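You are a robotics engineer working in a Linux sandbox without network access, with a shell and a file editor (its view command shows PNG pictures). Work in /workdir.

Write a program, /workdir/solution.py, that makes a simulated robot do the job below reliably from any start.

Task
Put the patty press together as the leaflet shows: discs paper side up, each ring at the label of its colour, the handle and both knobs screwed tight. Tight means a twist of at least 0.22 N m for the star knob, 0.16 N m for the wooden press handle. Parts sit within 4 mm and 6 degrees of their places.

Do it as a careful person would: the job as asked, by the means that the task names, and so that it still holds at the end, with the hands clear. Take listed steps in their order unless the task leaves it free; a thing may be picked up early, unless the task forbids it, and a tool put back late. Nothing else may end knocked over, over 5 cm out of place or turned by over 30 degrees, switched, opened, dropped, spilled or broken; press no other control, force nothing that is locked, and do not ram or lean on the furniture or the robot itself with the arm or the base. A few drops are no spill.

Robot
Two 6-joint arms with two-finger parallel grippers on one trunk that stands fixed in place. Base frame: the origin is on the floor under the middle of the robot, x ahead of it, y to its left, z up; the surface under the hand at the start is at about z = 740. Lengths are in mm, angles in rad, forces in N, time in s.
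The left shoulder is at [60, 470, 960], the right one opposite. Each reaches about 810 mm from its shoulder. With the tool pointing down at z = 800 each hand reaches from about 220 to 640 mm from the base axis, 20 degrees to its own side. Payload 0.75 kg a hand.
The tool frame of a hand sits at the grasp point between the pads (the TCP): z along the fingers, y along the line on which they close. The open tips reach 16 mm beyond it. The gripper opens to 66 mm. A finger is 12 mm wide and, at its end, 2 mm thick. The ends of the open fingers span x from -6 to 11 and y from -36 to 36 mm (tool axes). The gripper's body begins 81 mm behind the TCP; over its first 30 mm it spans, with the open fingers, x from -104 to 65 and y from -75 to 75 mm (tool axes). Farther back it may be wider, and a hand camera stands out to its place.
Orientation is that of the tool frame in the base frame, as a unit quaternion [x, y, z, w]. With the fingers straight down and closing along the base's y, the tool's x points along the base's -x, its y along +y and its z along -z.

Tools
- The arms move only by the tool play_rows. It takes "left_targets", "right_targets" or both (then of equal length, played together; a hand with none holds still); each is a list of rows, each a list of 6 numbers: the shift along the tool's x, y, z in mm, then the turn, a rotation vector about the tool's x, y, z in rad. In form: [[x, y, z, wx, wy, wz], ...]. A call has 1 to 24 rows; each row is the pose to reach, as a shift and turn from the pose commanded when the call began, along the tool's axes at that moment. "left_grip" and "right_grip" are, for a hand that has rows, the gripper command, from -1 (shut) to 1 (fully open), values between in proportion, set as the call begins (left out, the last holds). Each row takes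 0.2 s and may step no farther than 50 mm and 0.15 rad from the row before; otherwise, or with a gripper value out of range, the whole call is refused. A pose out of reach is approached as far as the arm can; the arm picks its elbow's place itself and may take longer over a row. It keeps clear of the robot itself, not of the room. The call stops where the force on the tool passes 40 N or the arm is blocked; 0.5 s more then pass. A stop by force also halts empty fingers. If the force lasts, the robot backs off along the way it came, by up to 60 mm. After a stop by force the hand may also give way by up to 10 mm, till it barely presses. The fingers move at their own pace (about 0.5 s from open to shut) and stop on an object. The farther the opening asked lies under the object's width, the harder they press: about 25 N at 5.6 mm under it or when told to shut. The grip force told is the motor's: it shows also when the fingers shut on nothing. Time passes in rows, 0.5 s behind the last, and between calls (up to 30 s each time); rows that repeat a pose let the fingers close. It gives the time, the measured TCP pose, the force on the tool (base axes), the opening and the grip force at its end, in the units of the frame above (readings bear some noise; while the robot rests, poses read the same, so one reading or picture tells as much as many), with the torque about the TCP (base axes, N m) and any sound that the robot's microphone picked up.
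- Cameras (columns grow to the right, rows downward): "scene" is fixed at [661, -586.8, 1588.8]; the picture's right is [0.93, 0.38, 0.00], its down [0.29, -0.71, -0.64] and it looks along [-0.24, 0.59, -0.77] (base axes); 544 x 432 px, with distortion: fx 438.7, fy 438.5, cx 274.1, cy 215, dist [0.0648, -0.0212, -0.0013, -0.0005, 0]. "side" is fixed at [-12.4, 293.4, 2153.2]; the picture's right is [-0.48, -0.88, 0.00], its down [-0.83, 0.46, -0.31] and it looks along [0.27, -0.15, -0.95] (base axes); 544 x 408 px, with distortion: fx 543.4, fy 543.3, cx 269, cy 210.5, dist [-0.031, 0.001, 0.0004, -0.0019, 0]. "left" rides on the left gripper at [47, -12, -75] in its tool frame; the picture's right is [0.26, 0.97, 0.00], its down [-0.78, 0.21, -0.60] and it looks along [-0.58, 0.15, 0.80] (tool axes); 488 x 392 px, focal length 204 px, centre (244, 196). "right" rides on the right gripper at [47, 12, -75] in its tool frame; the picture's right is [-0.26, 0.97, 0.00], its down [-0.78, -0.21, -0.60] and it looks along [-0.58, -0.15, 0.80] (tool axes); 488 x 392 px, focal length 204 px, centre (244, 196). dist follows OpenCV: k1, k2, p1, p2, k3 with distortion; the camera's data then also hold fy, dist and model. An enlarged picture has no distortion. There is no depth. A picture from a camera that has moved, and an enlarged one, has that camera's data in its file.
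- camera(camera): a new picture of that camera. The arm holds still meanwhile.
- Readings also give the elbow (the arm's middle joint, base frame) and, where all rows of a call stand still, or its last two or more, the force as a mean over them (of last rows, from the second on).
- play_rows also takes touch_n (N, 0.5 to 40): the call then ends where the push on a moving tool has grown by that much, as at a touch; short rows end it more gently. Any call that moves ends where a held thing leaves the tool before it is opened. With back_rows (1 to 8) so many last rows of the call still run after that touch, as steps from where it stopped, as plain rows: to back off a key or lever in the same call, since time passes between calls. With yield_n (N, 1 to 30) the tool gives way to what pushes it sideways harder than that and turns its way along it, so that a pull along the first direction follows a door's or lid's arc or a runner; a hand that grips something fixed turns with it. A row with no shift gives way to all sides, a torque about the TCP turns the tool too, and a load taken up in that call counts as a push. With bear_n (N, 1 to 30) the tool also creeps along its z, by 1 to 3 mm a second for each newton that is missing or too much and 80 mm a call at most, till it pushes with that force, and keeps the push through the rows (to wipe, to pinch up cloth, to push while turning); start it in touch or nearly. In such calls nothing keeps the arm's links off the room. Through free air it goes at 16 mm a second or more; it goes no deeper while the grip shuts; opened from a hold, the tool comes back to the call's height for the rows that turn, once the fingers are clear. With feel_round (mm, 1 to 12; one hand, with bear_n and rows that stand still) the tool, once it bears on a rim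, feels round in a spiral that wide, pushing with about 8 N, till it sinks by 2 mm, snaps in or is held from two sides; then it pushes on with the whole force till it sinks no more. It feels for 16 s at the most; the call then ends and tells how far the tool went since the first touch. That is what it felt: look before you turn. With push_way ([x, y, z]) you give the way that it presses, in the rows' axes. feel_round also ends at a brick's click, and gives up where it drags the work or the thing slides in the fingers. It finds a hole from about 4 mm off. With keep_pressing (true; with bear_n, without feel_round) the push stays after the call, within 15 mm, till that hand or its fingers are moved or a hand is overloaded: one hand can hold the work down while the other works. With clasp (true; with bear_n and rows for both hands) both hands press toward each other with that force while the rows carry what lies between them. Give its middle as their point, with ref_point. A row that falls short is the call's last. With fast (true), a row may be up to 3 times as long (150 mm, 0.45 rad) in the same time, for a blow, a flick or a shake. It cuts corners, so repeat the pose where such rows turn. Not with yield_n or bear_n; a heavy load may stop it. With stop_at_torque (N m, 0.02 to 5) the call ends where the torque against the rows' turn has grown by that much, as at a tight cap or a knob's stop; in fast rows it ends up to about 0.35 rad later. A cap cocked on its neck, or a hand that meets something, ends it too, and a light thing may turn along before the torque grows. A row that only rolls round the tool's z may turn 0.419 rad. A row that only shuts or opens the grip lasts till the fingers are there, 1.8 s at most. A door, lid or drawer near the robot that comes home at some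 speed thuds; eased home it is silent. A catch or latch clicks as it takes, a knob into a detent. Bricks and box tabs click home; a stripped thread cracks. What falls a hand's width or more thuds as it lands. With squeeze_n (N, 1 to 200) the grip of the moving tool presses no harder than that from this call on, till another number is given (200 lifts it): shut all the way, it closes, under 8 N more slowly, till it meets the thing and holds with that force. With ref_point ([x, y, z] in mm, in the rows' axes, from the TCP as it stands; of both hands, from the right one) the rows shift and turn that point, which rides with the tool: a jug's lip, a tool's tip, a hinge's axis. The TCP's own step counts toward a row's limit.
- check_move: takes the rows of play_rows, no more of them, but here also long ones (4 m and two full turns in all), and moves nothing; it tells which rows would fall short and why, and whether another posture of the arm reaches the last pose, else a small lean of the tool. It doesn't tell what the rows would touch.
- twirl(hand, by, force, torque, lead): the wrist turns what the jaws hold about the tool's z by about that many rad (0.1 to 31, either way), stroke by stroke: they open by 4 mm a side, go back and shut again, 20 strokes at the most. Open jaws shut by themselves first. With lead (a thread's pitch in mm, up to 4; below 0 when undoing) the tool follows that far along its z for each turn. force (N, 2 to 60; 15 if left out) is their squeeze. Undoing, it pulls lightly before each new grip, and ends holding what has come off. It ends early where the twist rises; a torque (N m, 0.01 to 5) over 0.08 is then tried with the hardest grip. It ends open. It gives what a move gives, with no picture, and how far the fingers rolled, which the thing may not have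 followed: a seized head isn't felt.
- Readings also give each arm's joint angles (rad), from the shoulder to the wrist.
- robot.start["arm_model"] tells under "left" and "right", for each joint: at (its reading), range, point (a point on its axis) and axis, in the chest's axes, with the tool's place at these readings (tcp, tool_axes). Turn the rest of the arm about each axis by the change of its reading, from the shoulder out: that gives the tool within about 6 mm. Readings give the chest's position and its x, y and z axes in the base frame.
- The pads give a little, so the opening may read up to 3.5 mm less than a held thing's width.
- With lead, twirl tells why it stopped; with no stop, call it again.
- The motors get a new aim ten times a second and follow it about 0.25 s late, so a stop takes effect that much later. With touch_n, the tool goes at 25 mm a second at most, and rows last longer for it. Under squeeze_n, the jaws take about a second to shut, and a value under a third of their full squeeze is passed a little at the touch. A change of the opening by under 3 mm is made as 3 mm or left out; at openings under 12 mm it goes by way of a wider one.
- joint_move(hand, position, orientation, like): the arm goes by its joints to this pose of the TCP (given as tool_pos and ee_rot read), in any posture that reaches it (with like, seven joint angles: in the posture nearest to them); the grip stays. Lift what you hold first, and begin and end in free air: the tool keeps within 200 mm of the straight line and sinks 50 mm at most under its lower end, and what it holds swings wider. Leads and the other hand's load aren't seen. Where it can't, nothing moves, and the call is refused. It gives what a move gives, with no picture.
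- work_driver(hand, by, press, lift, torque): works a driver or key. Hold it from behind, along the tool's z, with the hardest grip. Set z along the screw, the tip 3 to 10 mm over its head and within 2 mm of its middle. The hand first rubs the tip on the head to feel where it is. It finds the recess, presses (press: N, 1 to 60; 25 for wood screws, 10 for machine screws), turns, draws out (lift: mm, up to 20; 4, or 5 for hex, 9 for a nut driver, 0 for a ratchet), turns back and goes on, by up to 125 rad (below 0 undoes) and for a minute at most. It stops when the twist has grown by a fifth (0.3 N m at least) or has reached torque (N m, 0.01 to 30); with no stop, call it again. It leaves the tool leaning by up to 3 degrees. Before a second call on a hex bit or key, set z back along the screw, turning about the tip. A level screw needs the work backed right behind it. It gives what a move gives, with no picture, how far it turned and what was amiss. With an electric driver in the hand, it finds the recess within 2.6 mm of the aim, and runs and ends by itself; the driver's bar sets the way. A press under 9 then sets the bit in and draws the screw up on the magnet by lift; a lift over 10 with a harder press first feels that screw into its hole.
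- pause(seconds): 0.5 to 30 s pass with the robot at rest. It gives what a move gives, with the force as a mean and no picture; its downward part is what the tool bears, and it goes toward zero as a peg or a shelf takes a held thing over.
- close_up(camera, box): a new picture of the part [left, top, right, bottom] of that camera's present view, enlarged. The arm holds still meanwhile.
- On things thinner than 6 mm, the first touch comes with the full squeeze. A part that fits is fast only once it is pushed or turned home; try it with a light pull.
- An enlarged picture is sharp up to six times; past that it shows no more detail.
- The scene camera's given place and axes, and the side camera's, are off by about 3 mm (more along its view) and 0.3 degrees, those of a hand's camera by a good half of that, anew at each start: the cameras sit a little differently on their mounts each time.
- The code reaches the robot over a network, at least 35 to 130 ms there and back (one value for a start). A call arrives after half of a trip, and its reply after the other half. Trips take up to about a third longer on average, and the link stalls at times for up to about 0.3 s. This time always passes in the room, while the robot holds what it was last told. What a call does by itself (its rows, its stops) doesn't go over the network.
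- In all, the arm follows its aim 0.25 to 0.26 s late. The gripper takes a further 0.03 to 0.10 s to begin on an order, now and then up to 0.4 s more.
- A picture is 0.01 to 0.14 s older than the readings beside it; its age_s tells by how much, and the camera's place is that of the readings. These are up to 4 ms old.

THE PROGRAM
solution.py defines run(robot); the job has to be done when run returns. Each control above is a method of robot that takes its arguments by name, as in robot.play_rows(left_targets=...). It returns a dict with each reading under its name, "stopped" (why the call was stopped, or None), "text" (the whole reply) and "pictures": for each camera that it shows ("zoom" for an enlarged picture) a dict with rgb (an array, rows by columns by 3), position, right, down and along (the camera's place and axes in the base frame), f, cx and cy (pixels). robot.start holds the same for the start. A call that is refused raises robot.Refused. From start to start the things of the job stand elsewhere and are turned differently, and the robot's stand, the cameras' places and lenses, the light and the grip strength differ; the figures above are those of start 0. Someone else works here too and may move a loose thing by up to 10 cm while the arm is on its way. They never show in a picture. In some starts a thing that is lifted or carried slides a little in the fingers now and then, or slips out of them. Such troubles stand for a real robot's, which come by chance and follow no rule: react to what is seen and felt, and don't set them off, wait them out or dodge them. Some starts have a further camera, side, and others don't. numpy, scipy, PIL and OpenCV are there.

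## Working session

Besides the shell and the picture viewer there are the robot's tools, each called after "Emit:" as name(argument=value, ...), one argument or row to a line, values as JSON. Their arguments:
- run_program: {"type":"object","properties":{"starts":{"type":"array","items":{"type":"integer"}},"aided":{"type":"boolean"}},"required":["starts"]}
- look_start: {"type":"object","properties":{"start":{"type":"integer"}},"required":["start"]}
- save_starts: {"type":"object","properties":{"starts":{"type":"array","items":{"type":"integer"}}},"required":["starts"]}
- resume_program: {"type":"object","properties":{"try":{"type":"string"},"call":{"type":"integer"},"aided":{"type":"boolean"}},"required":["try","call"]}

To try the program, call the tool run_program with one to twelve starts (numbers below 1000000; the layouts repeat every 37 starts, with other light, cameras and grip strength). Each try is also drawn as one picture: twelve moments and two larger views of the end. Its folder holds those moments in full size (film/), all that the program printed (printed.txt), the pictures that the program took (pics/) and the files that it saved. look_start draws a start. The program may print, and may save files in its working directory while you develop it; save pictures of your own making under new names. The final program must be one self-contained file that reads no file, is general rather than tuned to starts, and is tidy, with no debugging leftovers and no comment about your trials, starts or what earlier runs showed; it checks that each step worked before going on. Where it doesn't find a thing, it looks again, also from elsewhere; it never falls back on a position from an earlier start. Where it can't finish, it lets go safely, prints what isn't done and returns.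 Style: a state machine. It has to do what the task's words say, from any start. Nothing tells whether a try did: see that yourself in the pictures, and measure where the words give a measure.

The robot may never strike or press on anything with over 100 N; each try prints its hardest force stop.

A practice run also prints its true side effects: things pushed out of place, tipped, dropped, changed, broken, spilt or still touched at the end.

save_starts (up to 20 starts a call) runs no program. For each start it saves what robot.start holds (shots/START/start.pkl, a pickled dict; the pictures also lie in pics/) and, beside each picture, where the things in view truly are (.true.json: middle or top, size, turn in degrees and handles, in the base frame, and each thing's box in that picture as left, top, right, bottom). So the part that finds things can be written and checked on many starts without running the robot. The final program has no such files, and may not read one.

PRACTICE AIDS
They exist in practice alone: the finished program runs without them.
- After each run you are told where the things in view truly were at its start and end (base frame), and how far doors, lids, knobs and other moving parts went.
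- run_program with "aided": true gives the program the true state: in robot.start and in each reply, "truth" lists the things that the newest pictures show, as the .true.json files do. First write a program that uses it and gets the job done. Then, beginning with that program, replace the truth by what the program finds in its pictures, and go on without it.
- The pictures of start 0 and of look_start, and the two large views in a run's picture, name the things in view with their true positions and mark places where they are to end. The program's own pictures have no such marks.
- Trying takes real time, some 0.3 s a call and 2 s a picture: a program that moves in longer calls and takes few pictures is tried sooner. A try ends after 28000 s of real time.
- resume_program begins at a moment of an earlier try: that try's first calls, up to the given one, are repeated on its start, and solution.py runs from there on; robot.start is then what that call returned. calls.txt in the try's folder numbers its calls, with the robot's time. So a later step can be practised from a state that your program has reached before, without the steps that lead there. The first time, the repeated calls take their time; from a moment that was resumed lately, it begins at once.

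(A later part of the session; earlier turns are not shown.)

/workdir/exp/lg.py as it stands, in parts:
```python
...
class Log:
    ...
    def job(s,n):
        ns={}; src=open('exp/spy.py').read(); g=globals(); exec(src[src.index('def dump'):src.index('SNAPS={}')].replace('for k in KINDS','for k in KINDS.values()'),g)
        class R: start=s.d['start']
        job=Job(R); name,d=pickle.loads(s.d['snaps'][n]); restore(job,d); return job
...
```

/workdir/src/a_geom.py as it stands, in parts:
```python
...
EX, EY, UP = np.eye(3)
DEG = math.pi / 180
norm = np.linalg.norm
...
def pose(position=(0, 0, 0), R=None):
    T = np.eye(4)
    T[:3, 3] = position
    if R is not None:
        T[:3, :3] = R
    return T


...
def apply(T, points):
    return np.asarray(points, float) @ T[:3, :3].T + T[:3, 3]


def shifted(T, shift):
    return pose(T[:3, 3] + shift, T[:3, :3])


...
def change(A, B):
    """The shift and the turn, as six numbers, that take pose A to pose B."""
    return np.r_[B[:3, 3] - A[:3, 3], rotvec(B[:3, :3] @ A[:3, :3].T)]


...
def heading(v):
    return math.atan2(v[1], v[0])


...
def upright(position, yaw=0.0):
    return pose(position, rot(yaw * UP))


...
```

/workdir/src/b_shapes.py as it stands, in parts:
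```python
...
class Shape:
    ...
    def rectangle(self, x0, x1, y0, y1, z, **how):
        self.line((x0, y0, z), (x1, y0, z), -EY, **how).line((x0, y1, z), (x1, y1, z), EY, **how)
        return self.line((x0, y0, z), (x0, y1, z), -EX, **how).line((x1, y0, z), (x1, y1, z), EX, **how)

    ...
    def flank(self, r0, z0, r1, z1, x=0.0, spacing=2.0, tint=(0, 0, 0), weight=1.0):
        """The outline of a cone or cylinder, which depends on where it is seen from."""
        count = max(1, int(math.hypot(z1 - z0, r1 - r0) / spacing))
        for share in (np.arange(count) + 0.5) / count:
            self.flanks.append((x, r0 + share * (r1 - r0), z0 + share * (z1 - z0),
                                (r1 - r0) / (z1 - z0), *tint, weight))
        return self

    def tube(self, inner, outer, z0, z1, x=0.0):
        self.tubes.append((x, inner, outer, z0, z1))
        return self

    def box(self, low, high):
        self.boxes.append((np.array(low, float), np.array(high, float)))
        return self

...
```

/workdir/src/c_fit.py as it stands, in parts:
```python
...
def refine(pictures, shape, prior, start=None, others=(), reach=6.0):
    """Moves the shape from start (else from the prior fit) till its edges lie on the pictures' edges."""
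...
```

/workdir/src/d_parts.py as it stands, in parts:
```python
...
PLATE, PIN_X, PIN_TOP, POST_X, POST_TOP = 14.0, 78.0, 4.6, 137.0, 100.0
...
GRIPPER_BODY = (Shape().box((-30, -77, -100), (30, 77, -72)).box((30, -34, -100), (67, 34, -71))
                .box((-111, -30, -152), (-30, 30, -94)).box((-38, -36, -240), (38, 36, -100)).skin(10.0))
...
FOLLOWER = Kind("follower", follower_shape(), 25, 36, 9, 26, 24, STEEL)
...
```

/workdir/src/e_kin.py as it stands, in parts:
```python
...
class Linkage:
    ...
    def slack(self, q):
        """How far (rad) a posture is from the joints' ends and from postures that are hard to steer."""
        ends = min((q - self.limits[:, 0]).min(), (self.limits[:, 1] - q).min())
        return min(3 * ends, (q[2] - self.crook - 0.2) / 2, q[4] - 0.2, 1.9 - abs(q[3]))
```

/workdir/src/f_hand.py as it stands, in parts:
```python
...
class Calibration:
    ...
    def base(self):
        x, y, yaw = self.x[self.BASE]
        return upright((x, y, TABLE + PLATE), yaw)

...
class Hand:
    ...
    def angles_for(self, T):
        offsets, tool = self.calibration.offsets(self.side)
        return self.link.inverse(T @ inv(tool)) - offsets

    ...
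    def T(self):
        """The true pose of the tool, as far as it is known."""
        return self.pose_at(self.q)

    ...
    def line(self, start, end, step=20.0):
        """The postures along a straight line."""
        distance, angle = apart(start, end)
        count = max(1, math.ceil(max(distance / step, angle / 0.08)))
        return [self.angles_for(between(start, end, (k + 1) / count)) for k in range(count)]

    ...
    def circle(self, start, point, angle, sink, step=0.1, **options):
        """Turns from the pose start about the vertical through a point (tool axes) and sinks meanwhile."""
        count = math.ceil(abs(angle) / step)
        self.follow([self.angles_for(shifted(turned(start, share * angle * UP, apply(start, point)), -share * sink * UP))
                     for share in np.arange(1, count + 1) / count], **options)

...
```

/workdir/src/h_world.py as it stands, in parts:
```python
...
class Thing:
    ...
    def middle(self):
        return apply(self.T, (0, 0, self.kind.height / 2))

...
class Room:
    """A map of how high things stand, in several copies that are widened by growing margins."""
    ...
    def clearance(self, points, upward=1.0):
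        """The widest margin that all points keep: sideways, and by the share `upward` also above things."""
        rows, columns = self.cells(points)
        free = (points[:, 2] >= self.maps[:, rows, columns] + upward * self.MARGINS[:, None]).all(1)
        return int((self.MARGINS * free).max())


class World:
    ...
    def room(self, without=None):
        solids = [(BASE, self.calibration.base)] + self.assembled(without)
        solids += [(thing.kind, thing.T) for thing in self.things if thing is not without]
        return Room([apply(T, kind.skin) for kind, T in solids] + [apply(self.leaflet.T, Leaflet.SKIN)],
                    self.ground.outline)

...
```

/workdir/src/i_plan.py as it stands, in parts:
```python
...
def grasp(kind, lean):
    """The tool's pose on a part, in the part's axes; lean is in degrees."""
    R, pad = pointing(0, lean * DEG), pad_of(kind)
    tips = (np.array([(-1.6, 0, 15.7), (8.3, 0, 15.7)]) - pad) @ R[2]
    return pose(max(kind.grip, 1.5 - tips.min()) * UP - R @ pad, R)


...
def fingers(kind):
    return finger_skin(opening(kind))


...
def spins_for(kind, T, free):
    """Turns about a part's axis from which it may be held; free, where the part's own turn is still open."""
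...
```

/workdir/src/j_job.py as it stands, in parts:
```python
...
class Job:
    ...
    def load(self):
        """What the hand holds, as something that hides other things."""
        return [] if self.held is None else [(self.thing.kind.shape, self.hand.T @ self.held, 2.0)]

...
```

```bash
cd /workdir; sed -n 420,470p runs/026_start8/notes.txt | cut -c1-170; echo; sed -n 455,506p runs/026_start0/notes.txt | cut -c1-170; sed -n 446,480p runs/026_start1/notes.txt | cut -c1-170
```

```text
[909] approach bar t=994 cpu=88
   fit146 track_base base sup 0.94 n 46 [-0.9 -1.9 -0.3 -0.2  0.1 -0.3]
[913] grasp bar t=1000 cpu=90
      come_down_to 4 calls [-1.1 -0.3 -0.7 -0.2  0.2 -0.1]
   fit147 locate bar sup 0.99 n 226 [ 1.6  1.6 -3.   0.3  0.   0. ]
      at [306.9 -72.9 739.6] [ -2.6 137.3 -14.4] err [-4.1  1.1 -0.4] tilt 0
      lower 10 calls [-0.6 -1.3  0.2 -0.2 -0.3 -0.3] [ -1.2 137.   -7.7] 1.2 1.6 1.2 0.8 0.4 2.3 1.5 1.9 1.5 
   fit148 see_held bar sup 0.98 n 207 [ 0.2 -0.3 -0.4 -0.8 -0.2  0.3]
      held [ 3.6 -0.3 17.7] w 33.5 err [-4.4  1.6 -1.1] tilt 0
[935] carry bar t=1019 cpu=90
   fit149 see_held bar sup 0.97 n 204 [ 0.1  0.  -0.1  0.1 -0.  -0. ]
      held [ 3.7 -0.3 17.6] w 33.5 err [-4.6  3.7 -0.8] tilt 1
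   fit150 track_base base sup 1.00 n 31 [-0.2  0.5  0.1  0.1  0.   0. ]
   fit151 track_base base sup 1.00 n 31 [-0.2  0.9  0.1  0.  -0.   0.1]
   TROUBLE the base isn't seen
[939] recover bar t=1023 cpu=91
[942] set_down bar t=1029 cpu=92
      come_down_to 5 calls [-0.7 -0.1  0.9  0.1 -0.  -0.1]
      lower 3 calls [ 1.4  1.2  0.5  0.4 -0.2  0. ] [ -4.  138.5 -15.5] 0.4 1.1 1.8 
[959] choose bar t=1044 cpu=92
   plan right 0 0.0 0.0 [305.5 -74.1 752. ] None
[959] approach bar t=1044 cpu=92
   fit152 track_base base sup 1.00 n 52 [-1.3 -2.5  0.9 -0.  -0.2  0.2]
[963] grasp bar t=1048 cpu=94
      come_down_to 4 calls [-0.8 -0.2 -1.1  0.2  0.1  0.1]
   fit153 locate bar sup 0.97 n 220 [-1.3  0.3 -3.3  0.1  0.1 -0. ]
      at [304.3 -73.6 739.5] [ -0.7 138.7 -14.5] err [-4.7  0.4 -0.5] tilt 0
      lower 8 calls [ 0.6  2.4  0.1  0.2 -0.6 -0.1] [ -3.1 138.9  -7.6] 0.4 0.6 1.3 1.2 1.2 0.5 1.0 2.4 
   fit154 see_held bar sup 0.99 n 211 [ 0.4 -0.3 -0.5 -0.8  0.1  0. ]
      held [ 0.5 -0.3 17.8] w 33.5 err [-4.5  0.4 -0.7] tilt 1
[983] carry bar t=1066 cpu=94
   fit155 see_held bar sup 0.97 n 208 [-0.1  0.  -0.1 -0.1  0.  -0. ]
      held [ 0.4 -0.3 17.7] w 33.5 err [-5.   4.5 -0.2] tilt 1
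   fit156 track_base base sup 1.00 n 32 [ 0.4  1.8  0.6  0.2 -0.1 -0.1]
   fit157 track_base base sup 1.00 n 32 [ 0.7  3.5  0.4  0.1 -0.  -0. ]
   TROUBLE the base isn't seen
[987] recover bar t=1070 cpu=95
[990] set_down bar t=1076 cpu=95
      come_down_to 5 calls [ 0.8  1.9  2.4  0.5 -0.2 -0.2]
      lower 3 calls [ 0.2 -0.3  0.9 -0.2 -0.1  0.4] [ -0.4 139.  -15.9] 1.7 0.9 0.4 
[1007] choose bar t=1091 cpu=95
   plan right 0 0.0 0.0 [304.5 -73.1 752. ] None
[1007] approach bar t=1091 cpu=95
   fit158 track_base base sup 0.96 n 53 [-0.  -0.3  0.8  0.  -0.1  0.2]
[1011] grasp bar t=1094 cpu=97
      come_down_to 5 calls [-1.2  1.3 -1.   0.4  0.   0. ]
   fit159 locate bar sup 0.99 n 224 [-0.8 -0.3 -3.2  0.1  0.1 -0. ]
      at [303.8 -73.1 739.6] [  0.7 139.1 -14.4] err [-5.2 -0.1 -0.4] tilt 0
      lower 8 calls [ 0.6  1.7  0.2  0.1 -0.4  0.2] [ -1.  139.4  -7.7] 1.8 1.1 1.0 1.3 1.9 0.3 0.8 1.8 
   fit160 see_held bar sup 0.97 n 207 [ 0.1 -0.2 -0.5 -0.8  0.2  0.1]
      held [ 1.2 -0.3 17.6] w 33.5 err [-4.7  1.2 -0.9] tilt 1

   fit154 see_held bar sup 0.99 n 212 [ 0.2 -0.1 -0.4  0.6  0.  -0.3]
      held [ 6.4 -0.4 18.3] w 33.8 err [-0.8 -0.8 -0. ] tilt 1
   fit155 track_base base sup 1.00 n 135 [-0.2  1.6 -0.1  0.2  0.  -0.1]
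      base err [-0.4 -2.9  0. ] tilt 0 | held err [-0.7 -0.7  1.1] tilt 1
[962] insert bar t=1047 cpu=81
      come_down_to 4 calls [ 0.4  0.4  3.1  0.3 -0.4 -0.1]
   fit156 see_held bar sup 0.98 n 211 [-0.   0.   0.2  0.1 -0.1 -0. ]
      held [ 6.4 -0.4 18.4] w 33.8 err [-0.9 -0.6  0.8] tilt 0
   fit157 track_base base sup 1.00 n 272 [-0.6  0.7 -1.   0.2  0.1  0. ]
      base err [-0.5 -3.   0. ] tilt 0 | held err [-0.6 -1.1  1.8] tilt 0
      lower 2 calls [ 0.8 -0.7 -0.6  0.3 -0.1 -0.1] [-0.8 -0.7 95.6] 1.4 1.1 
      lower 1 calls [ -0.3  -1.2 -46.6   0.1   0.1   0.4] [-1.2  0.4 92.6]  
   TROUBLE the hand is held up
[977] recover bar t=1059 cpu=81
   STOP 979 stopped in row 5 (right hand): the force on the tool passed its limit at 40 N (the readings are from after the stop); the commanded pose is now the measured o
   TROUBLE stopped in row 5 (right hand): the force on the tool passed its limit at 40 N (the readings are from after the stop); the commanded pose is now the measured on
[980] recover bar t=1062 cpu=81
[983] set_down bar t=1068 cpu=81
      come_down_to 5 calls [ 0.5  1.1  2.2 -0.  -0.  -0.3]
      lower 7 calls [-0.3  0.  -1.2 -0.1  0.   0.4] [ -24.9 -154.8  -13.8] 1.7 2.4 3.2 3.3 0.3 
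[1005] choose bar t=1088 cpu=81
   plan right 23 0.5 2.2 [329.    2.1 752. ] None
[1005] approach bar t=1088 cpu=82
   fit158 track_base base sup 0.97 n 116 [ 0.3  0.6  1.5 -0.1 -0.2  0.4]
[1009] grasp bar t=1092 cpu=84
      come_down_to 5 calls [-0.9 -0.9 -2.3 -0.4  0.3  0.1]
   fit159 locate bar sup 0.97 n 216 [ 0.1  0.8 -1.4  0.3  0.2  0. ]
      at [328.8   2.8 739.8] [ -25.9 -155.1  -14.2] err [-1.2  0.8 -0.2] tilt 0
      lower 10 calls [-1.3 -0.2 -0.8 -0.4  0.7  0.2] [ -26.  -153.7   -5.3] 2.1 1.6 1.4 0.3 0.2 0.3 0.5 0.9 1.1 1.3 
   fit160 see_held bar sup 0.98 n 211 [-0.6 -0.2 -0.6 -1.  -0.2  0.4]
      held [ 6.2 -0.2 18.6] w 33.8 err [-0.1  1.   0.5] tilt 1
[1031] carry bar t=1112 cpu=84
   fit161 see_held bar sup 0.97 n 209 [ 0.3 -0.1 -0.5  0.5  0.  -0.3]
      held [ 6.5 -0.3 18.1] w 33.8 err [-0.2 -0.8  0.8] tilt 1
   fit162 track_base base sup 1.00 n 137 [-0.3  0.8 -0.6  0.1  0.1 -0.2]
      base err [-0.5 -3.   0. ] tilt 0 | held err [-0.2 -1.3  1.4] tilt 1
[1035] insert bar t=1117 cpu=84
      come_down_to 5 calls [-0.2  0.8  3.6  0.3 -0.4  0.2]
   fit163 see_held bar sup 0.99 n 212 [-0.1  0.   0.2 -0.1 -0.   0.1]
      held [ 6.4 -0.3 18.2] w 33.8 err [-0.4 -1.1  1.3] tilt 1
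   fit164 track_base base sup 1.00 n 274 [-0.3  1.2 -0.6  0.2  0.  -0. ]
      base err [-0.6 -3.1  0. ] tilt 0 | held err [-0.3 -1.9  1.8] tilt 1
      lower 5 calls [ 0.1 -0.3 -0.5  0.1 -0.2  0. ] [-0.3 -0.  95.5] 1.7 0.9 0.5 0.3 0.3 
      lower 10 calls [-0.4 -3.1 -1.  -0.5  0.1 -0.1] [-3.   0.7 47. ]  
[1066] verify bar t=1144 cpu=84
   fit165 track_base base sup 0.98 n 213 [ 0.1 -0.   0.9 -0.1 -0.  -0. ]
      base err [-0.5 -2.9  0. ] tilt 0 
   fit166 locate bar sup 0.96 n 247 [-0.3  2.6 -1.8  0.1  1.4 -0.3]
      at [485.2  -6.8 798.4] [-2.3 -0.1 44.4] err [-0.5 -0.8 -1.6] tilt 0
[1068] choose bar t=1144 cpu=85
   plan right 53 1.2 4.0 [ 436.  -264.4  756.3] None
[1068] approach handle t=1144 cpu=85
      base err [-10.4   3.    0. ] tilt 0 | held err [-10.1   4.7  -0.3] tilt 2
[951] insert bar t=1071 cpu=83
      come_down_to 5 calls [ 0.7  0.4  3.2  0.4 -0.4  0. ]
   fit158 see_held bar sup 0.97 n 239 [-0.1  0.   0.  -0.   0.  -0. ]
      held [ 3.3 -0.1 18.1] w 33.6 err [-10.1   4.9  -1.2] tilt 1
   fit159 track_base base sup 1.00 n 219 [-0.1 -0.1 -0.3 -0.   0.  -0.1]
      base err [-10.4   2.9   0. ] tilt 0 | held err [-10.1   4.9  -0.9] tilt 1
      lower 7 calls [ 0.8 -1.   0.8 -0.1 -0.2 -0.1] [-1.1 -0.7 94.2] 1.1 0.9 0.9 0.9 1.1 1.3 1.3 
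      lower 5 calls [ 0.6 -1.1  0.1 -0.  -0.1 -0.1] [-1.1 -0.5 45.9]  
[978] verify bar t=1094 cpu=83
   fit160 track_base base sup 1.00 n 198 [-0.2  0.2 -0.5 -0.   0.1 -0.1]
      base err [-10.2   3.2   0. ] tilt 0 
   fit161 locate bar sup 0.97 n 252 [-0.3  1.1 -2.8  0.6  0.4  0.1]
      at [430.5 -43.5 797.3] [-1.1 -0.3 43.3] err [-9.4  5.3 -2.7] tilt 0
[980] choose bar t=1094 cpu=83
   plan right 42 1.1 1.5 [ 455.  -372.6  756.3] None
[980] approach handle t=1094 cpu=84
   fit162 track_base base sup 0.00 n 0 [0. 0. 0. 0. 0. 0.]
[985] grasp handle t=1108 cpu=86
      come_down_to 4 calls [-0.2  0.   0.3  0.   0.   0.2]
   fit163 locate handle sup 0.91 n 94 [ 0.4 -0.1 -0.7 -0.1 -0.   0. ]
      at [ 453.5 -346.4  752.1] [302.4  12.8  -1.9] 
      lower 9 calls [ 0.6 -0.2  0.   0.4  0.4  0.3] [335.7  13.3   3.7] 0.3 0.8 0.8 1.3 0.7 0.2 0.0 0.6 
   fit164 see_held handle sup 0.94 n 74 [ 0.4  0.4 -0.4 -0.7  0.1  0.6]
      held [24.8  0.1 32.2] w 33.8 
[1005] carry handle t=1126 cpu=86
   fit165 see_held handle sup 0.94 n 74 [ 0. -0. -0. -0. -0.  0.]
      held [24.8  0.1 32.2] w 33.8 
   fit166 track_base base sup 0.98 n 23 [-0.1  0.4  0.2  0.  -0.   0.1]
   fit167 track_base base sup 0.98 n 23 [-0.2 -0.1  0.4  0.  -0.1  0.2]
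   TROUBLE the base isn't seen
[1010] recover handle t=1138 cpu=88
[1014] set_down handle t=1151 cpu=88
      come_down_to 6 calls [-0.1 -0.  -1.  -0.1  0.2  0.1]
      lower 5 calls [-1.2 -0.2 -0.6 -0.3  0.3 -0. ] [302.2  14.1  -1.7] 0.6 0.3 0.3 0.7 1.3 
```

```bash
cd /workdir && cat > exp/t46.py <<'E'
from lg import *
import glob
np.set_printoptions(precision=2,suppress=True)
C=[]
for d in sorted(glob.glob('runs/026*')):
    L=Log(d[5:])
    for k,f in enumerate(L.fits):
        if f['kind']=='bar' and f['by'] in('locate','see_held') and f['support']>.8:
            ps,kind,prior,others,f=L.fit(k); C.append((ps,prior,others,f,L.pics[f['pics'][0][0]]['tag'].split()[0]))
print(len(C))
def groups(w,l,rh,rs,hs,rt):
    g={}
    g['side']=Shape().line((-l,-w,12),(l,-w,12),-EY).line((-l,w,12),(l,w,12),EY)
    g['end']=Shape().line((-l,-w,12),(-l,w,12),-EX).line((l,-w,12),(l,w,12),EX)
    g['hole']=Shape().circle(rh,12,-POST_X,36).circle(rh,12,POST_X,36)
    g['flank']=Shape().flank(rs,12,rs,hs-1)
    g['top']=Shape().circle(rt,hs,count=16)
    g['foot']=Shape().circle(rs,12,count=16)
    return g
def make(w=17,l=155,rh=6.25,rs=4,hs=24,rt=3.5,low=.5):
    s=Shape().box((-l,-w,0),(l,w,12)).tube(0,rs,12,hs-.5)
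    for g in groups(w,l,rh,rs,hs,rt).values(): s.rows+=g.rows; s.flanks+=g.flanks
    if low: s.rectangle(-155,155,-17,17,0,weight=low)
    return s
for kw in [{},dict(w=16.6,l=154.6),dict(w=16.4,l=154.4),dict(w=16.4,l=154.4,low=0),dict(w=16.4,l=154.4,low=0,hs=23,rt=3.3),dict(w=16.4,l=154.4,low=0,hs=24,rt=3.0),dict(w=16.2,l=154.2,low=0,hs=24,rt=3.0),dict(w=16.4,l=154.4,low=0,hs=24,rt=3.0,rs=3.8)]:
    s=make(**kw); R={}
    for ps,prior,others,f,tag in C:
        fit=refine(ps,s,prior,f['T'],others,4); v=f['T'][:3,3]-ps[0].place[:3,3]
        ref=prior.T if f['by']=='locate' else f['T']
        u=f['T'][:3,0]*np.sign(f['T'][:3,0]@v); z=f['T'][:3,2]; e=change(ref,fit.T)
        R.setdefault(f['by']+(' v' if tag=='verify' else ''),[]).append([e[:3]@u,e[:3]@z,57*e[3:]@np.cross(z,u),fit.support])
    print(kw,*['| %s %s'%(k,np.mean(v,0)) for k,v in R.items()])
E
./py exp/t46.py
```

```text
37
{} | locate [ 0.41 -2.47 -0.21  0.98] | see_held [-0.01  0.01  0.    0.98] | locate v [ 2.14 -1.96 -0.44  0.96]
{'w': 16.6, 'l': 154.6} | locate [-1.05 -0.27  0.28  0.98] | see_held [-1.19  1.38  0.32  0.97] | locate v [0.5  0.41 0.07 0.96]
{'w': 16.4, 'l': 154.4} | locate [-1.64  0.62  0.46  0.98] | see_held [-1.72  1.97  0.45  0.96] | locate v [-0.33  1.64  0.34  0.96]
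{'w': 16.4, 'l': 154.4, 'low': 0} | locate [-1.62  0.61  0.46  0.98] | see_held [-1.7   1.94  0.46  0.96] | locate v [-0.52  1.92  0.41  0.95]
{'w': 16.4, 'l': 154.4, 'low': 0, 'hs': 23, 'rt': 3.3} | locate [-1.38  0.65  0.52  0.99] | see_held [-1.55  2.05  0.52  0.98] | locate v [-0.27  2.05  0.53  0.96]
{'w': 16.4, 'l': 154.4, 'low': 0, 'hs': 24, 'rt': 3.0} | locate [-1.76  0.62  0.44  0.99] | see_held [-1.97  1.84  0.38  0.98] | locate v [-0.66  1.85  0.35  0.96]
{'w': 16.2, 'l': 154.2, 'low': 0, 'hs': 24, 'rt': 3.0} | locate [-2.45  1.65  0.65  0.99] | see_held [-2.66  2.51  0.52  0.97] | locate v [-1.58  3.18  0.64  0.96]
{'w': 16.4, 'l': 154.4, 'low': 0, 'hs': 24, 'rt': 3.0, 'rs': 3.8} | locate [-1.86  0.67  0.44  0.99] | see_held [-2.08  1.89  0.38  0.99] | locate v [-0.8   1.91  0.35  0.96]
```

```bash
cd /workdir && for s in 0 7 2; do echo == $s; grep -n -A42 "approach handle" runs/026_start$s/notes.txt | head -40 | cut -c1-150; done
```

```text
== 0
506:[1068] approach handle t=1144 cpu=85
507-   fit167 track_base base sup 1.00 n 129 [-0.  -0.7  0.3  0.   0.1 -0.2]
508-[1072] grasp handle t=1153 cpu=87
509-      come_down_to 5 calls [-1.6 -1.2 -0.9 -0.5  0.2 -0.3]
510-   fit168 locate handle sup 0.90 n 92 [-0.3  0.9 -0.2  0.1  0.  -0. ]
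511-      at [ 436.2 -289.2  752.6] [274.7 -73.   -1.4] 
512-      lower 11 calls [ 1.6  1.   1.8  0.4 -0.2  0.1] [242.  -71.8   1.9] 1.7 2.6 3.5 1.2 0.4 0.4 0.5 0.8 1.9 
513-   fit169 see_held handle sup 0.93 n 73 [ 1.1 -0.3  0.5  0.1  0.3 -0.2]
514-      held [30.2 -0.3 26.5] w 33.8 
515-[1095] carry handle t=1173 cpu=88
516-   fit170 see_held handle sup 0.96 n 75 [ 0. -0. -0. -0. -0.  0.]
517-      held [30.2 -0.3 26.5] w 33.8 
518-   fit171 track_base base sup 0.94 n 23 [ 0.3 -0.1  0.2  0.   0.  -0.1]
519-   fit172 track_base base sup 0.98 n 24 [ 0.2  0.   0.1  0.1  0.  -0.1]
520-   TROUBLE the base isn't seen
521-[1100] recover handle t=1183 cpu=89
522-[1104] set_down handle t=1194 cpu=89
523-      come_down_to 6 calls [-0.9 -0.3 -0.3 -0.1  0.1 -0.3]
524-      lower 8 calls [-1.4 -0.9 -0.8  0.2  0.2 -0.2] [273.9 -71.5  -1.5] 0.9 1.2 2.3 2.2 2.5 1.7 
525-[1127] choose handle t=1215 cpu=90
526-   plan right 53 1.2 4.0 [ 436.7 -264.8  756.3] None
527:[1127] approach handle t=1215 cpu=90
528-   fit173 track_base base sup 1.00 n 125 [-0.1 -0.3  0.6  0.  -0.2 -0.1]
529-[1131] grasp handle t=1220 cpu=92
530-      come_down_to 4 calls [-0.4 -0.7 -0.9 -0.2  0.1 -0. ]
531-   fit174 locate handle sup 0.92 n 94 [ 0.2  0.1 -0.7  0.1 -0.  -0.1]
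532-      at [ 435.6 -290.1  752.1] [275.2 -72.1  -1.9] 
533-      lower 11 calls [ 0.4  0.3  0.6 -0.  -0.1 -0.3] [241.9 -70.1   3.1] 0.2 0.4 1.2 2.4 3.3 0.8 0.2 0.4 0.5 
534-   fit175 see_held handle sup 0.93 n 73 [ 1.7 -0.3 -0.2 -0.   0.8  0. ]
535-      held [28.3 -0.2 27.4] w 34.0 
536-[1153] carry handle t=1240 cpu=93
537-   fit176 see_held handle sup 0.92 n 73 [-0.  0.  0.  0. -0. -0.]
538-      held [28.2 -0.2 27.4] w 34.0 
539-   fit177 track_base base sup 0.93 n 25 [ 0.2 -0.1  0.1  0.   0.  -0.1]
540-   fit178 track_base base sup 0.93 n 25 [ 0.2 -0.1  0.1  0.1  0.  -0.1]
541-   TROUBLE the base isn't seen
542-[1158] recover handle t=1250 cpu=94
543-[1162] set_down handle t=1262 cpu=94
544-      come_down_to 5 calls [-0.3  0.1 -2.3 -0.1  0.2 -0. ]
545-      lower 6 calls [ 0.6 -0.5  0.1  0.1  0.1 -0.3] [274.7 -72.6  -2.4] 0.3 0.3 0.6 1.4 1.3 0.7 
== 7
496:[1037] approach handle t=1028 cpu=86
497-   fit169 track_base base sup 0.00 n 0 [0. 0. 0. 0. 0. 0.]
498-   fit170 confirmed spring sup 0.43 n 72 [-0.1 -2.   4.4 -0.2 -0.3 -4. ]
499-   fit171 confirmed spring sup 0.44 n 72 [-0.6  1.8  0.7 -0.5 -1.1 -9. ]
500-[1043] grasp handle t=1043 cpu=88
501-      come_down_to 7 calls [-0.3  0.2  0.  -0.1 -0.1 -0. ]
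502-   fit172 locate handle sup 0.87 n 54 [-0.4  0.9  0.1  0.5  0.1  0.1]
503-      at [ 510.  -330.6  752.9] [317.8  54.2  -1.1] 
504-      lower 10 calls [-0.2  0.1 -0.  -0.1 -0.1 -0.2] [285.9  44.3   3.7] 0.4 0.2 0.3 0.6 1.0 1.3 1.6 0.4 0.2 
505-   fit173 see_held handle sup 0.79 n 18 [-1.  -0.2 -0.2 -0.1 -0.  -0. ]
506-      held [-20.4  -0.3  33. ] w 33.8 
507-[1067] carry handle t=1063 cpu=88
508-   fit174 see_held handle sup 0.84 n 19 [ 0.  -0.  -0.1  0.  -0.   0. ]
509-      held [-20.4  -0.3  33. ] w 33.8 
510-   fit175 track_base base sup 0.99 n 177 [-0.7 -0.2  0.4  0.1  0.1  0.2]
511-      base err [ 2.9 -1.9  0. ] tilt 0 | held 
512-[1073] insert handle t=1080 cpu=89
513-      come_down_to 4 calls [ 0.9 -1.5 -0.9 -0.3 -0.4 -0.3]
514-   fit176 see_held handle sup 0.85 n 19 [-0.  0. -0. -0. -0. -0.]
515-      held [-20.4  -0.3  32.9] w 33.8 
516-   fit177 track_base base sup 1.00 n 185 [-0.1 -0.2  0.4  0.1  0.1  0. ]
517-      base err [ 3.  -1.9  0. ] tilt 0 | held 
518-      lower 7 calls [-0.7 -0.2 -0.3  0.1  0.5 -0.3] [-0.2  0.7 66.3] 0.5 0.9 1.6 1.1 1.5 1.3 0.7 
519-      circle 2 calls -40 [ 0.9  0.5 65.2] F [-4.8 -9.7 -1. ] Mz 0.06 w 33.8
520-[1096] screw handle t=1100 cpu=89
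521-   fit178 track_base base sup 0.98 n 193 [-1.5  0.1 -0.4 -0.1  0.3 -0. ]
522-      base err [ 3.1 -1.7  0. ] tilt 0 
523-   fit179 locate handle sup 0.93 n 82 [ 0.5  1.1 -3.3 -0.2 -0.1 -0.1]
524-      at [456.7 -11.9 817. ] [-0.4  0.3 63. ] 
525-      come_down_to 5 calls [ 0.4 -0.7 -1.1 -0.   0.  -0.1]
526-      lower 3 calls [-0.1  0.3  0.6  0.1 -0.1 -0.3] [ 0.3  0.1 96.4] 0.6 0.1 0.3 
527-      circle 2 calls -90 [-0.3 -0.3 95.4] F [ -7.  -10.8  -2.5] Mz 0.06 w 33.4
528-   fit180 track_base base sup 1.00 n 89 [-0.3 -0.5 -0.1 -0.   0.1 -0. ]
529-      base err [ 3.3 -1.5  0. ] tilt 0 
530-   fit181 locate handle sup 0.89 n 92 [0.1 0.1 0.4 0.4 0.1 0. ]
531-      at [456.7 -12.  816.8] [-0.6  0.4 62.8] 
532-      circle 2 calls 89 [  0.6   1.3 102.4] F [-5.  -4.2 -0.7] Mz 0.04 w 54.4
533-      lower 3 calls [-0.7  0.4  0.2  0.1  0.3  0.1] [ 0.4  0.7 96.7] 1.3 0.8 
534-      circle 2 calls -90 [-0.4  0.2 95.5] F [ 6.9 10.   3.8] Mz 0.07 w 33.4
535-   fit182 track_base base sup 0.98 n 70 [-0.3 -0.2 -0.1 -0.   0.1  0. ]
== 2
```

```bash
cd /workdir && ./py exp/lg.py 026_start0 168 170 171 026_start1 165 166 026_start7 176 177 181
```

```text
(no output)
```

View /workdir/tmp/m.png

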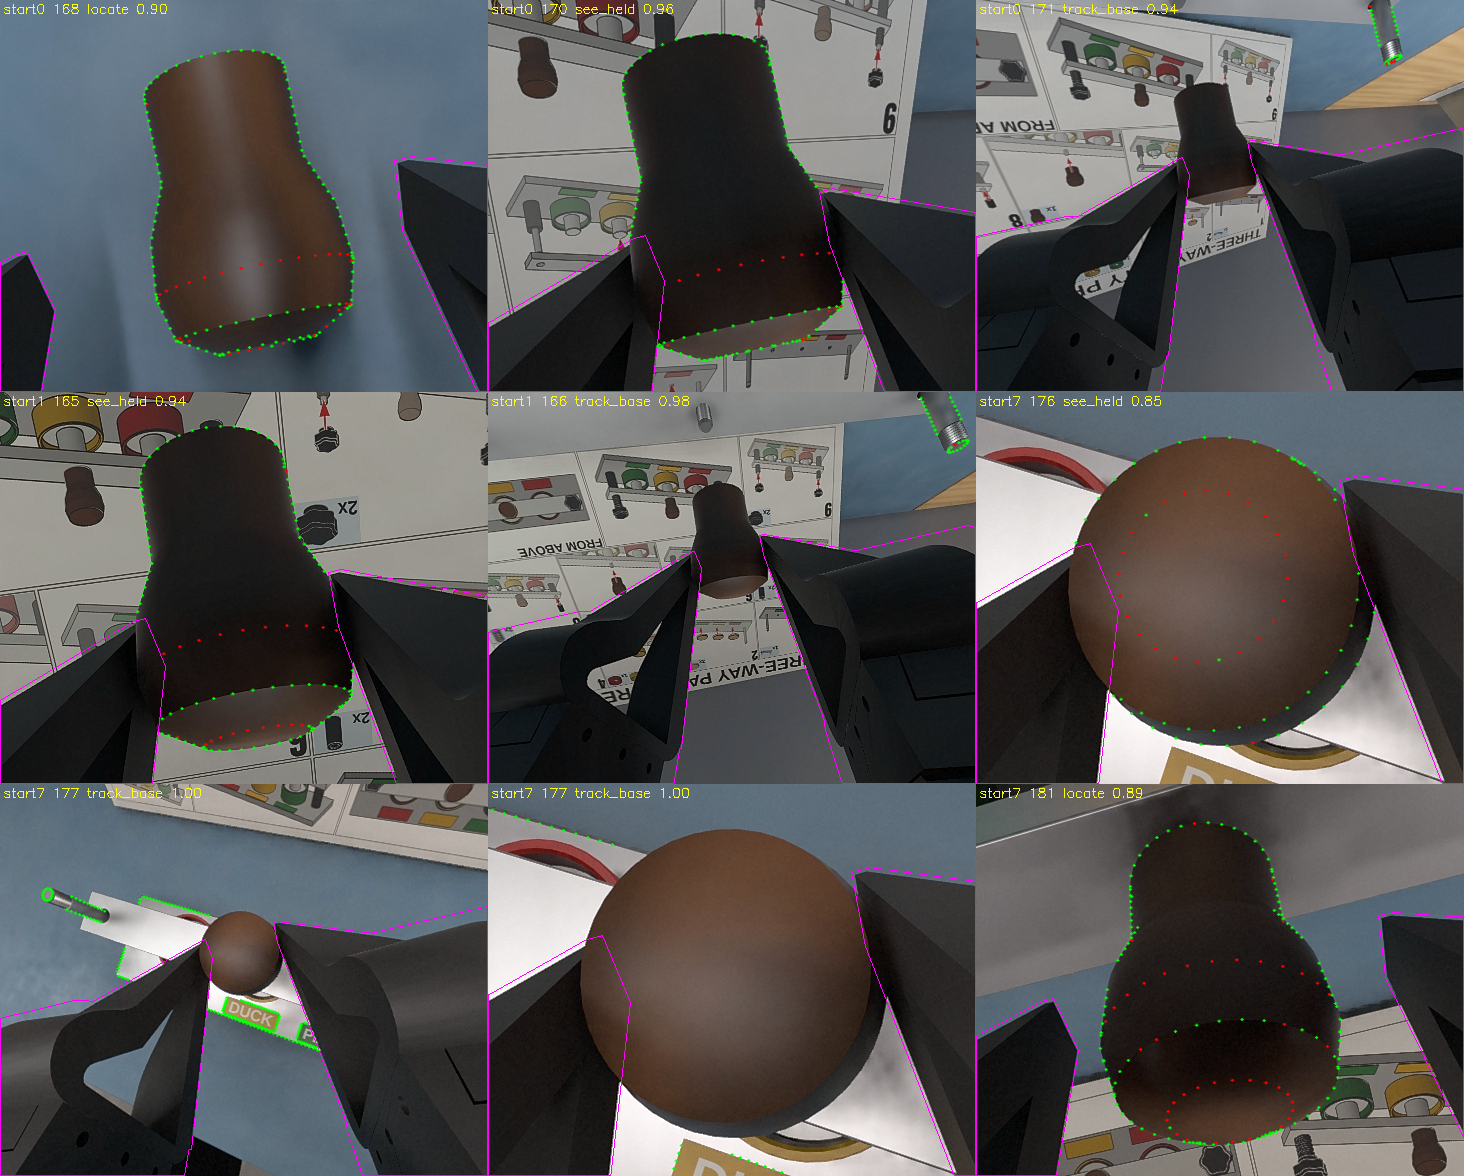

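```bash
cd /workdir && cat > exp/t47.py <<'E'
from lg import *
L=Log('026_start3'); print(sorted(L.d['snaps'])[-8:]); job=L.job(749); w=job.world
print([(t.kind.name,t.middle.round()) for t in w.things]); print(w.leaflet.T[:3,3],heading(w.leaflet.T[:,0])*57, w.calibration.base[:3,3])
th=[t for t in w.things if t.kind is FOLLOWER][0]; room=w.room(th); hand=job.hands[1]
for lean in (23,30,36,42,48,53,58):
    out=[]
    for sp in spins_for(FOLLOWER,th.T,False):
        tool=th.T@upright((0,0,0),sp)@grasp(FOLLOWER,lean)
        sl=[hand.link.slack(hand.angles_for(shifted(tool,z*UP))) for z in (0,45)]
        if min(sl)>-0.12: out.append('%d: %.2f %.2f b%d t%d'%(heading(tool[:,2])*57,*sl,room.clearance(apply(tool,GRIPPER_BODY)),room.clearance(apply(tool,fingers(FOLLOWER)),0)))
    print(lean,out)
print(hand.link.upper,hand.link.fore,hand.link.hand,hand.link.limits)
E
./py exp/t47.py; grep -h "follower" runs/026_start3/notes.txt | tail -5 | cut -c1-200; ./py - <<'E'
import json,glob,numpy as np
R=[]
for d in sorted(glob.glob('/workdir/shots/*')):
    seen={}
    for f in glob.glob(d+'/pics/*.true.json'):
        j=json.load(open(f)); j=j if isinstance(j,list) else j.get('things',j.get('truth'))
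        for t in j: seen[t['name'],tuple(t['centre'])]=t
    m=[(round(min(np.linalg.norm(np.array(c)-(60,s*470,960)) for s in(1,-1))),n,c) for n,c in seen]
    print(d[-3:],len(m),sorted(m)[-2:])
E
```

```text
[687, 689, 693, 712, 716, 747, 749, 813]
[('spring', array([ 391., -116.,  755.])), ('bar', array([438.,  48., 752.])), ('knob', array([ 437., -162.,  752.])), ('knob', array([ 445., -232.,  752.])), ('sleeve', array([ 617., -258.,  763.])), ('sleeve', array([ 564., -285.,  763.])), ('spring', array([710., 115., 755.])), ('spring', array([ 661., -249.,  755.])), ('follower', array([781., 324., 758.])), ('handle', array([ 571., -199.,  756.]))]
[675.66   6.99 743.54] -1.7292343283778986 [554.94  32.13 754.  ]
23 []
30 []
36 []
42 []
48 ['0: -0.03 0.16 b14 t22', '-14: 0.04 0.18 b22 t22']
53 ['0: 0.07 0.14 b14 t22', '-29: -0.05 0.18 b14 t22', '-14: -0.00 0.05 b14 t22']
58 ['0: 0.01 0.04 b8 t22', '-29: 0.01 0.19 b8 t22']
305.89182728539834 300.03854752348076 199.71452125471504 [[-3.05  3.05]
 [-1.82  1.22]
 [ 0.03  3.11]
 [-3.05  3.05]
 [-1.83  2.2 ]
 [-3.05  3.05]]
[747] verify follower at  t=766 cpu=63
   fit124 locate follower sup 0.99 n 133 [ 0.8 -0.4  2.2 -0.  -0.1 -0. ]
[749] choose follower at  t=766 cpu=63
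[749] search follower at  t=766 cpu=63
[813] finish follower at  t=905 cpu=112
s/0 16 [(645, 'patty press base', (478.0, -7.0, 797.0)), (645, 'press follower', (648.0, 298.0, 758.0))]
s/1 16 [(639, 'press spring', (661.0, -403.0, 755.0)), (667, 'press follower', (635.0, 199.0, 758.0))]
/10 16 [(726, 'stop sleeve', (598.0, 24.0, 763.0)), (751, 'press follower', (756.0, 272.0, 758.0))]
/11 16 [(622, 'press spring', (555.0, -155.0, 755.0)), (692, 'press follower', (670.0, 212.0, 758.0))]
/12 16 [(722, 'stop sleeve', (603.0, -37.0, 763.0)), (736, 'press follower', (755.0, 334.0, 758.0))]
/13 16 [(623, 'press follower', (599.0, 232.0, 758.0)), (650, 'press follower', (663.0, 336.0, 758.0))]
/14 16 [(667, 'press follower', (680.0, 329.0, 758.0)), (674, 'patty press base', (526.0, -11.0, 797.0))]
/15 16 [(604, 'press follower', (608.0, 316.0, 758.0)), (631, 'yellow mould ring', (500.0, 68.0, 753.0))]
/16 16 [(648, 'press follower', (522.0, -63.0, 758.0)), (667, 'green mould ring', (658.0, 259.0, 753.0))]
/17 16 [(564, 'press bar', (381.0, -55.0, 752.0)), (661, 'patty press base', (502.0, -7.0, 797.0))]
/18 16 [(680, 'patty press base', (535.0, -11.0, 797.0)), (732, 'press follower', (756.0, 366.0, 758.0))]
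/19 16 [(645, 'press follower', (659.0, 344.0, 758.0)), (654, 'press follower', (626.0, 213.0, 758.0))]
s/2 16 [(641, 'patty press base', (509.0, -43.0, 797.0)), (701, 'press follower', (681.0, 214.0, 758.0))]
s/3 16 [(692, 'press follower', (720.0, 415.0, 758.0)), (767, 'press follower', (785.0, 324.0, 758.0))]
s/4 16 [(647, 'press spring', (633.0, -251.0, 755.0)), (667, 'patty press base', (514.0, -9.0, 797.0))]
s/5 16 [(626, 'stop sleeve', (592.0, -206.0, 763.0)), (674, 'patty press base', (524.0, 9.0, 797.0))]
s/6 16 [(690, 'stop sleeve', (599.0, -86.0, 763.0)), (758, 'press follower', (751.0, 232.0, 758.0))]
s/7 16 [(677, 'stop sleeve', (559.0, 57.0, 763.0)), (683, 'press follower', (708.0, 397.0, 758.0))]
s/8 16 [(650, 'press follower', (639.0, 253.0, 758.0)), (673, 'press follower', (688.0, 338.0, 758.0))]
s/9 16 [(686, 'press follower', (616.0, 123.0, 758.0)), (723, 'press follower', (723.0, 264.0, 758.0))]
```

```bash
cd /workdir && cat > exp/t48.py <<'E'
from lg import *
L=Log('026_start3'); job=L.job(749); w=job.world; hand=job.hands[1]; hand.calibration.x[:36]=0
room=Room([np.array([[300,-600,741.]])],w.ground.outline); k=hand.link
for x in (770,785,795,805,815):
    T=pose((x,324,740)); res=[]
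    for lean in range(40,72,2):
        best=(-9,)
        for sp in np.arange(-60,40,5)*DEG:
            tool=T@upright((0,0,0),sp)@grasp(FOLLOWER,lean)
            if room.clearance(apply(tool,GRIPPER_BODY))<4: continue
            qs=[hand.angles_for(shifted(tool,z*UP)) for z in (0,20,45)]
            s=min(map(k.slack,qs)); best=max(best,(round(s,2),lean,round(sp/DEG),round(qs[0][2]-k.crook,2),round(min(q[4] for q in qs),2),round(qs[0][3],2)))
        res.append(best)
    print(x,round(norm(T[:3,3]+18*UP-k.shoulder)),sorted(res)[::-1][:4])
E
./py exp/t48.py
```

```text
770 752 [(np.float64(0.18), 46, -10, np.float64(0.6), np.float64(0.38), np.float64(0.07)), (np.float64(0.17), 50, -25, np.float64(0.64), np.float64(0.37), np.float64(-0.67)), (np.float64(0.16), 62, -30, np.float64(0.76), np.float64(0.37), np.float64(-1.63)), (np.float64(0.16), 60, -30, np.float64(0.74), np.float64(0.36), np.float64(-1.48))]
785 767 [(np.float64(0.06), 52, -10, np.float64(0.58), np.float64(0.26), np.float64(0.09)), (np.float64(0.05), 56, 0, np.float64(0.61), np.float64(0.27), np.float64(0.91)), (np.float64(0.05), 54, -20, np.float64(0.59), np.float64(0.27), np.float64(-0.64)), (np.float64(0.04), 62, -25, np.float64(0.67), np.float64(0.28), np.float64(-1.56))]
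795 776 [(np.float64(-0.04), 58, -5, np.float64(0.57), np.float64(0.18), np.float64(0.74)), (np.float64(-0.04), 56, -10, np.float64(0.55), np.float64(0.19), np.float64(0.12)), (np.float64(-0.05), 62, -20, np.float64(0.61), np.float64(0.18), np.float64(-1.45)), (np.float64(-0.05), 60, -20, np.float64(0.59), np.float64(0.19), np.float64(-1.13))]
805 786 [(np.float64(-0.16), 62, -10, np.float64(0.53), np.float64(0.06), np.float64(0.36)), (np.float64(-0.17), 60, -10, np.float64(0.5), np.float64(0.12), np.float64(0.18)), (np.float64(-0.2), 58, -10, np.float64(0.46), np.float64(0.19), np.float64(0.11)), (np.float64(-0.24), 56, -10, np.float64(0.41), np.float64(0.26), np.float64(0.08))]
815 795 [(np.float64(-0.36), 62, -10, np.float64(0.39), np.float64(0.13), np.float64(0.14)), (np.float64(-0.39), 60, -10, np.float64(0.35), np.float64(0.2), np.float64(0.09)), (np.float64(-0.45), 58, -10, np.float64(0.29), np.float64(0.28), np.float64(0.07)), (np.float64(-0.54), 56, -10, np.float64(0.2), np.float64(0.37), np.float64(0.05))]
```

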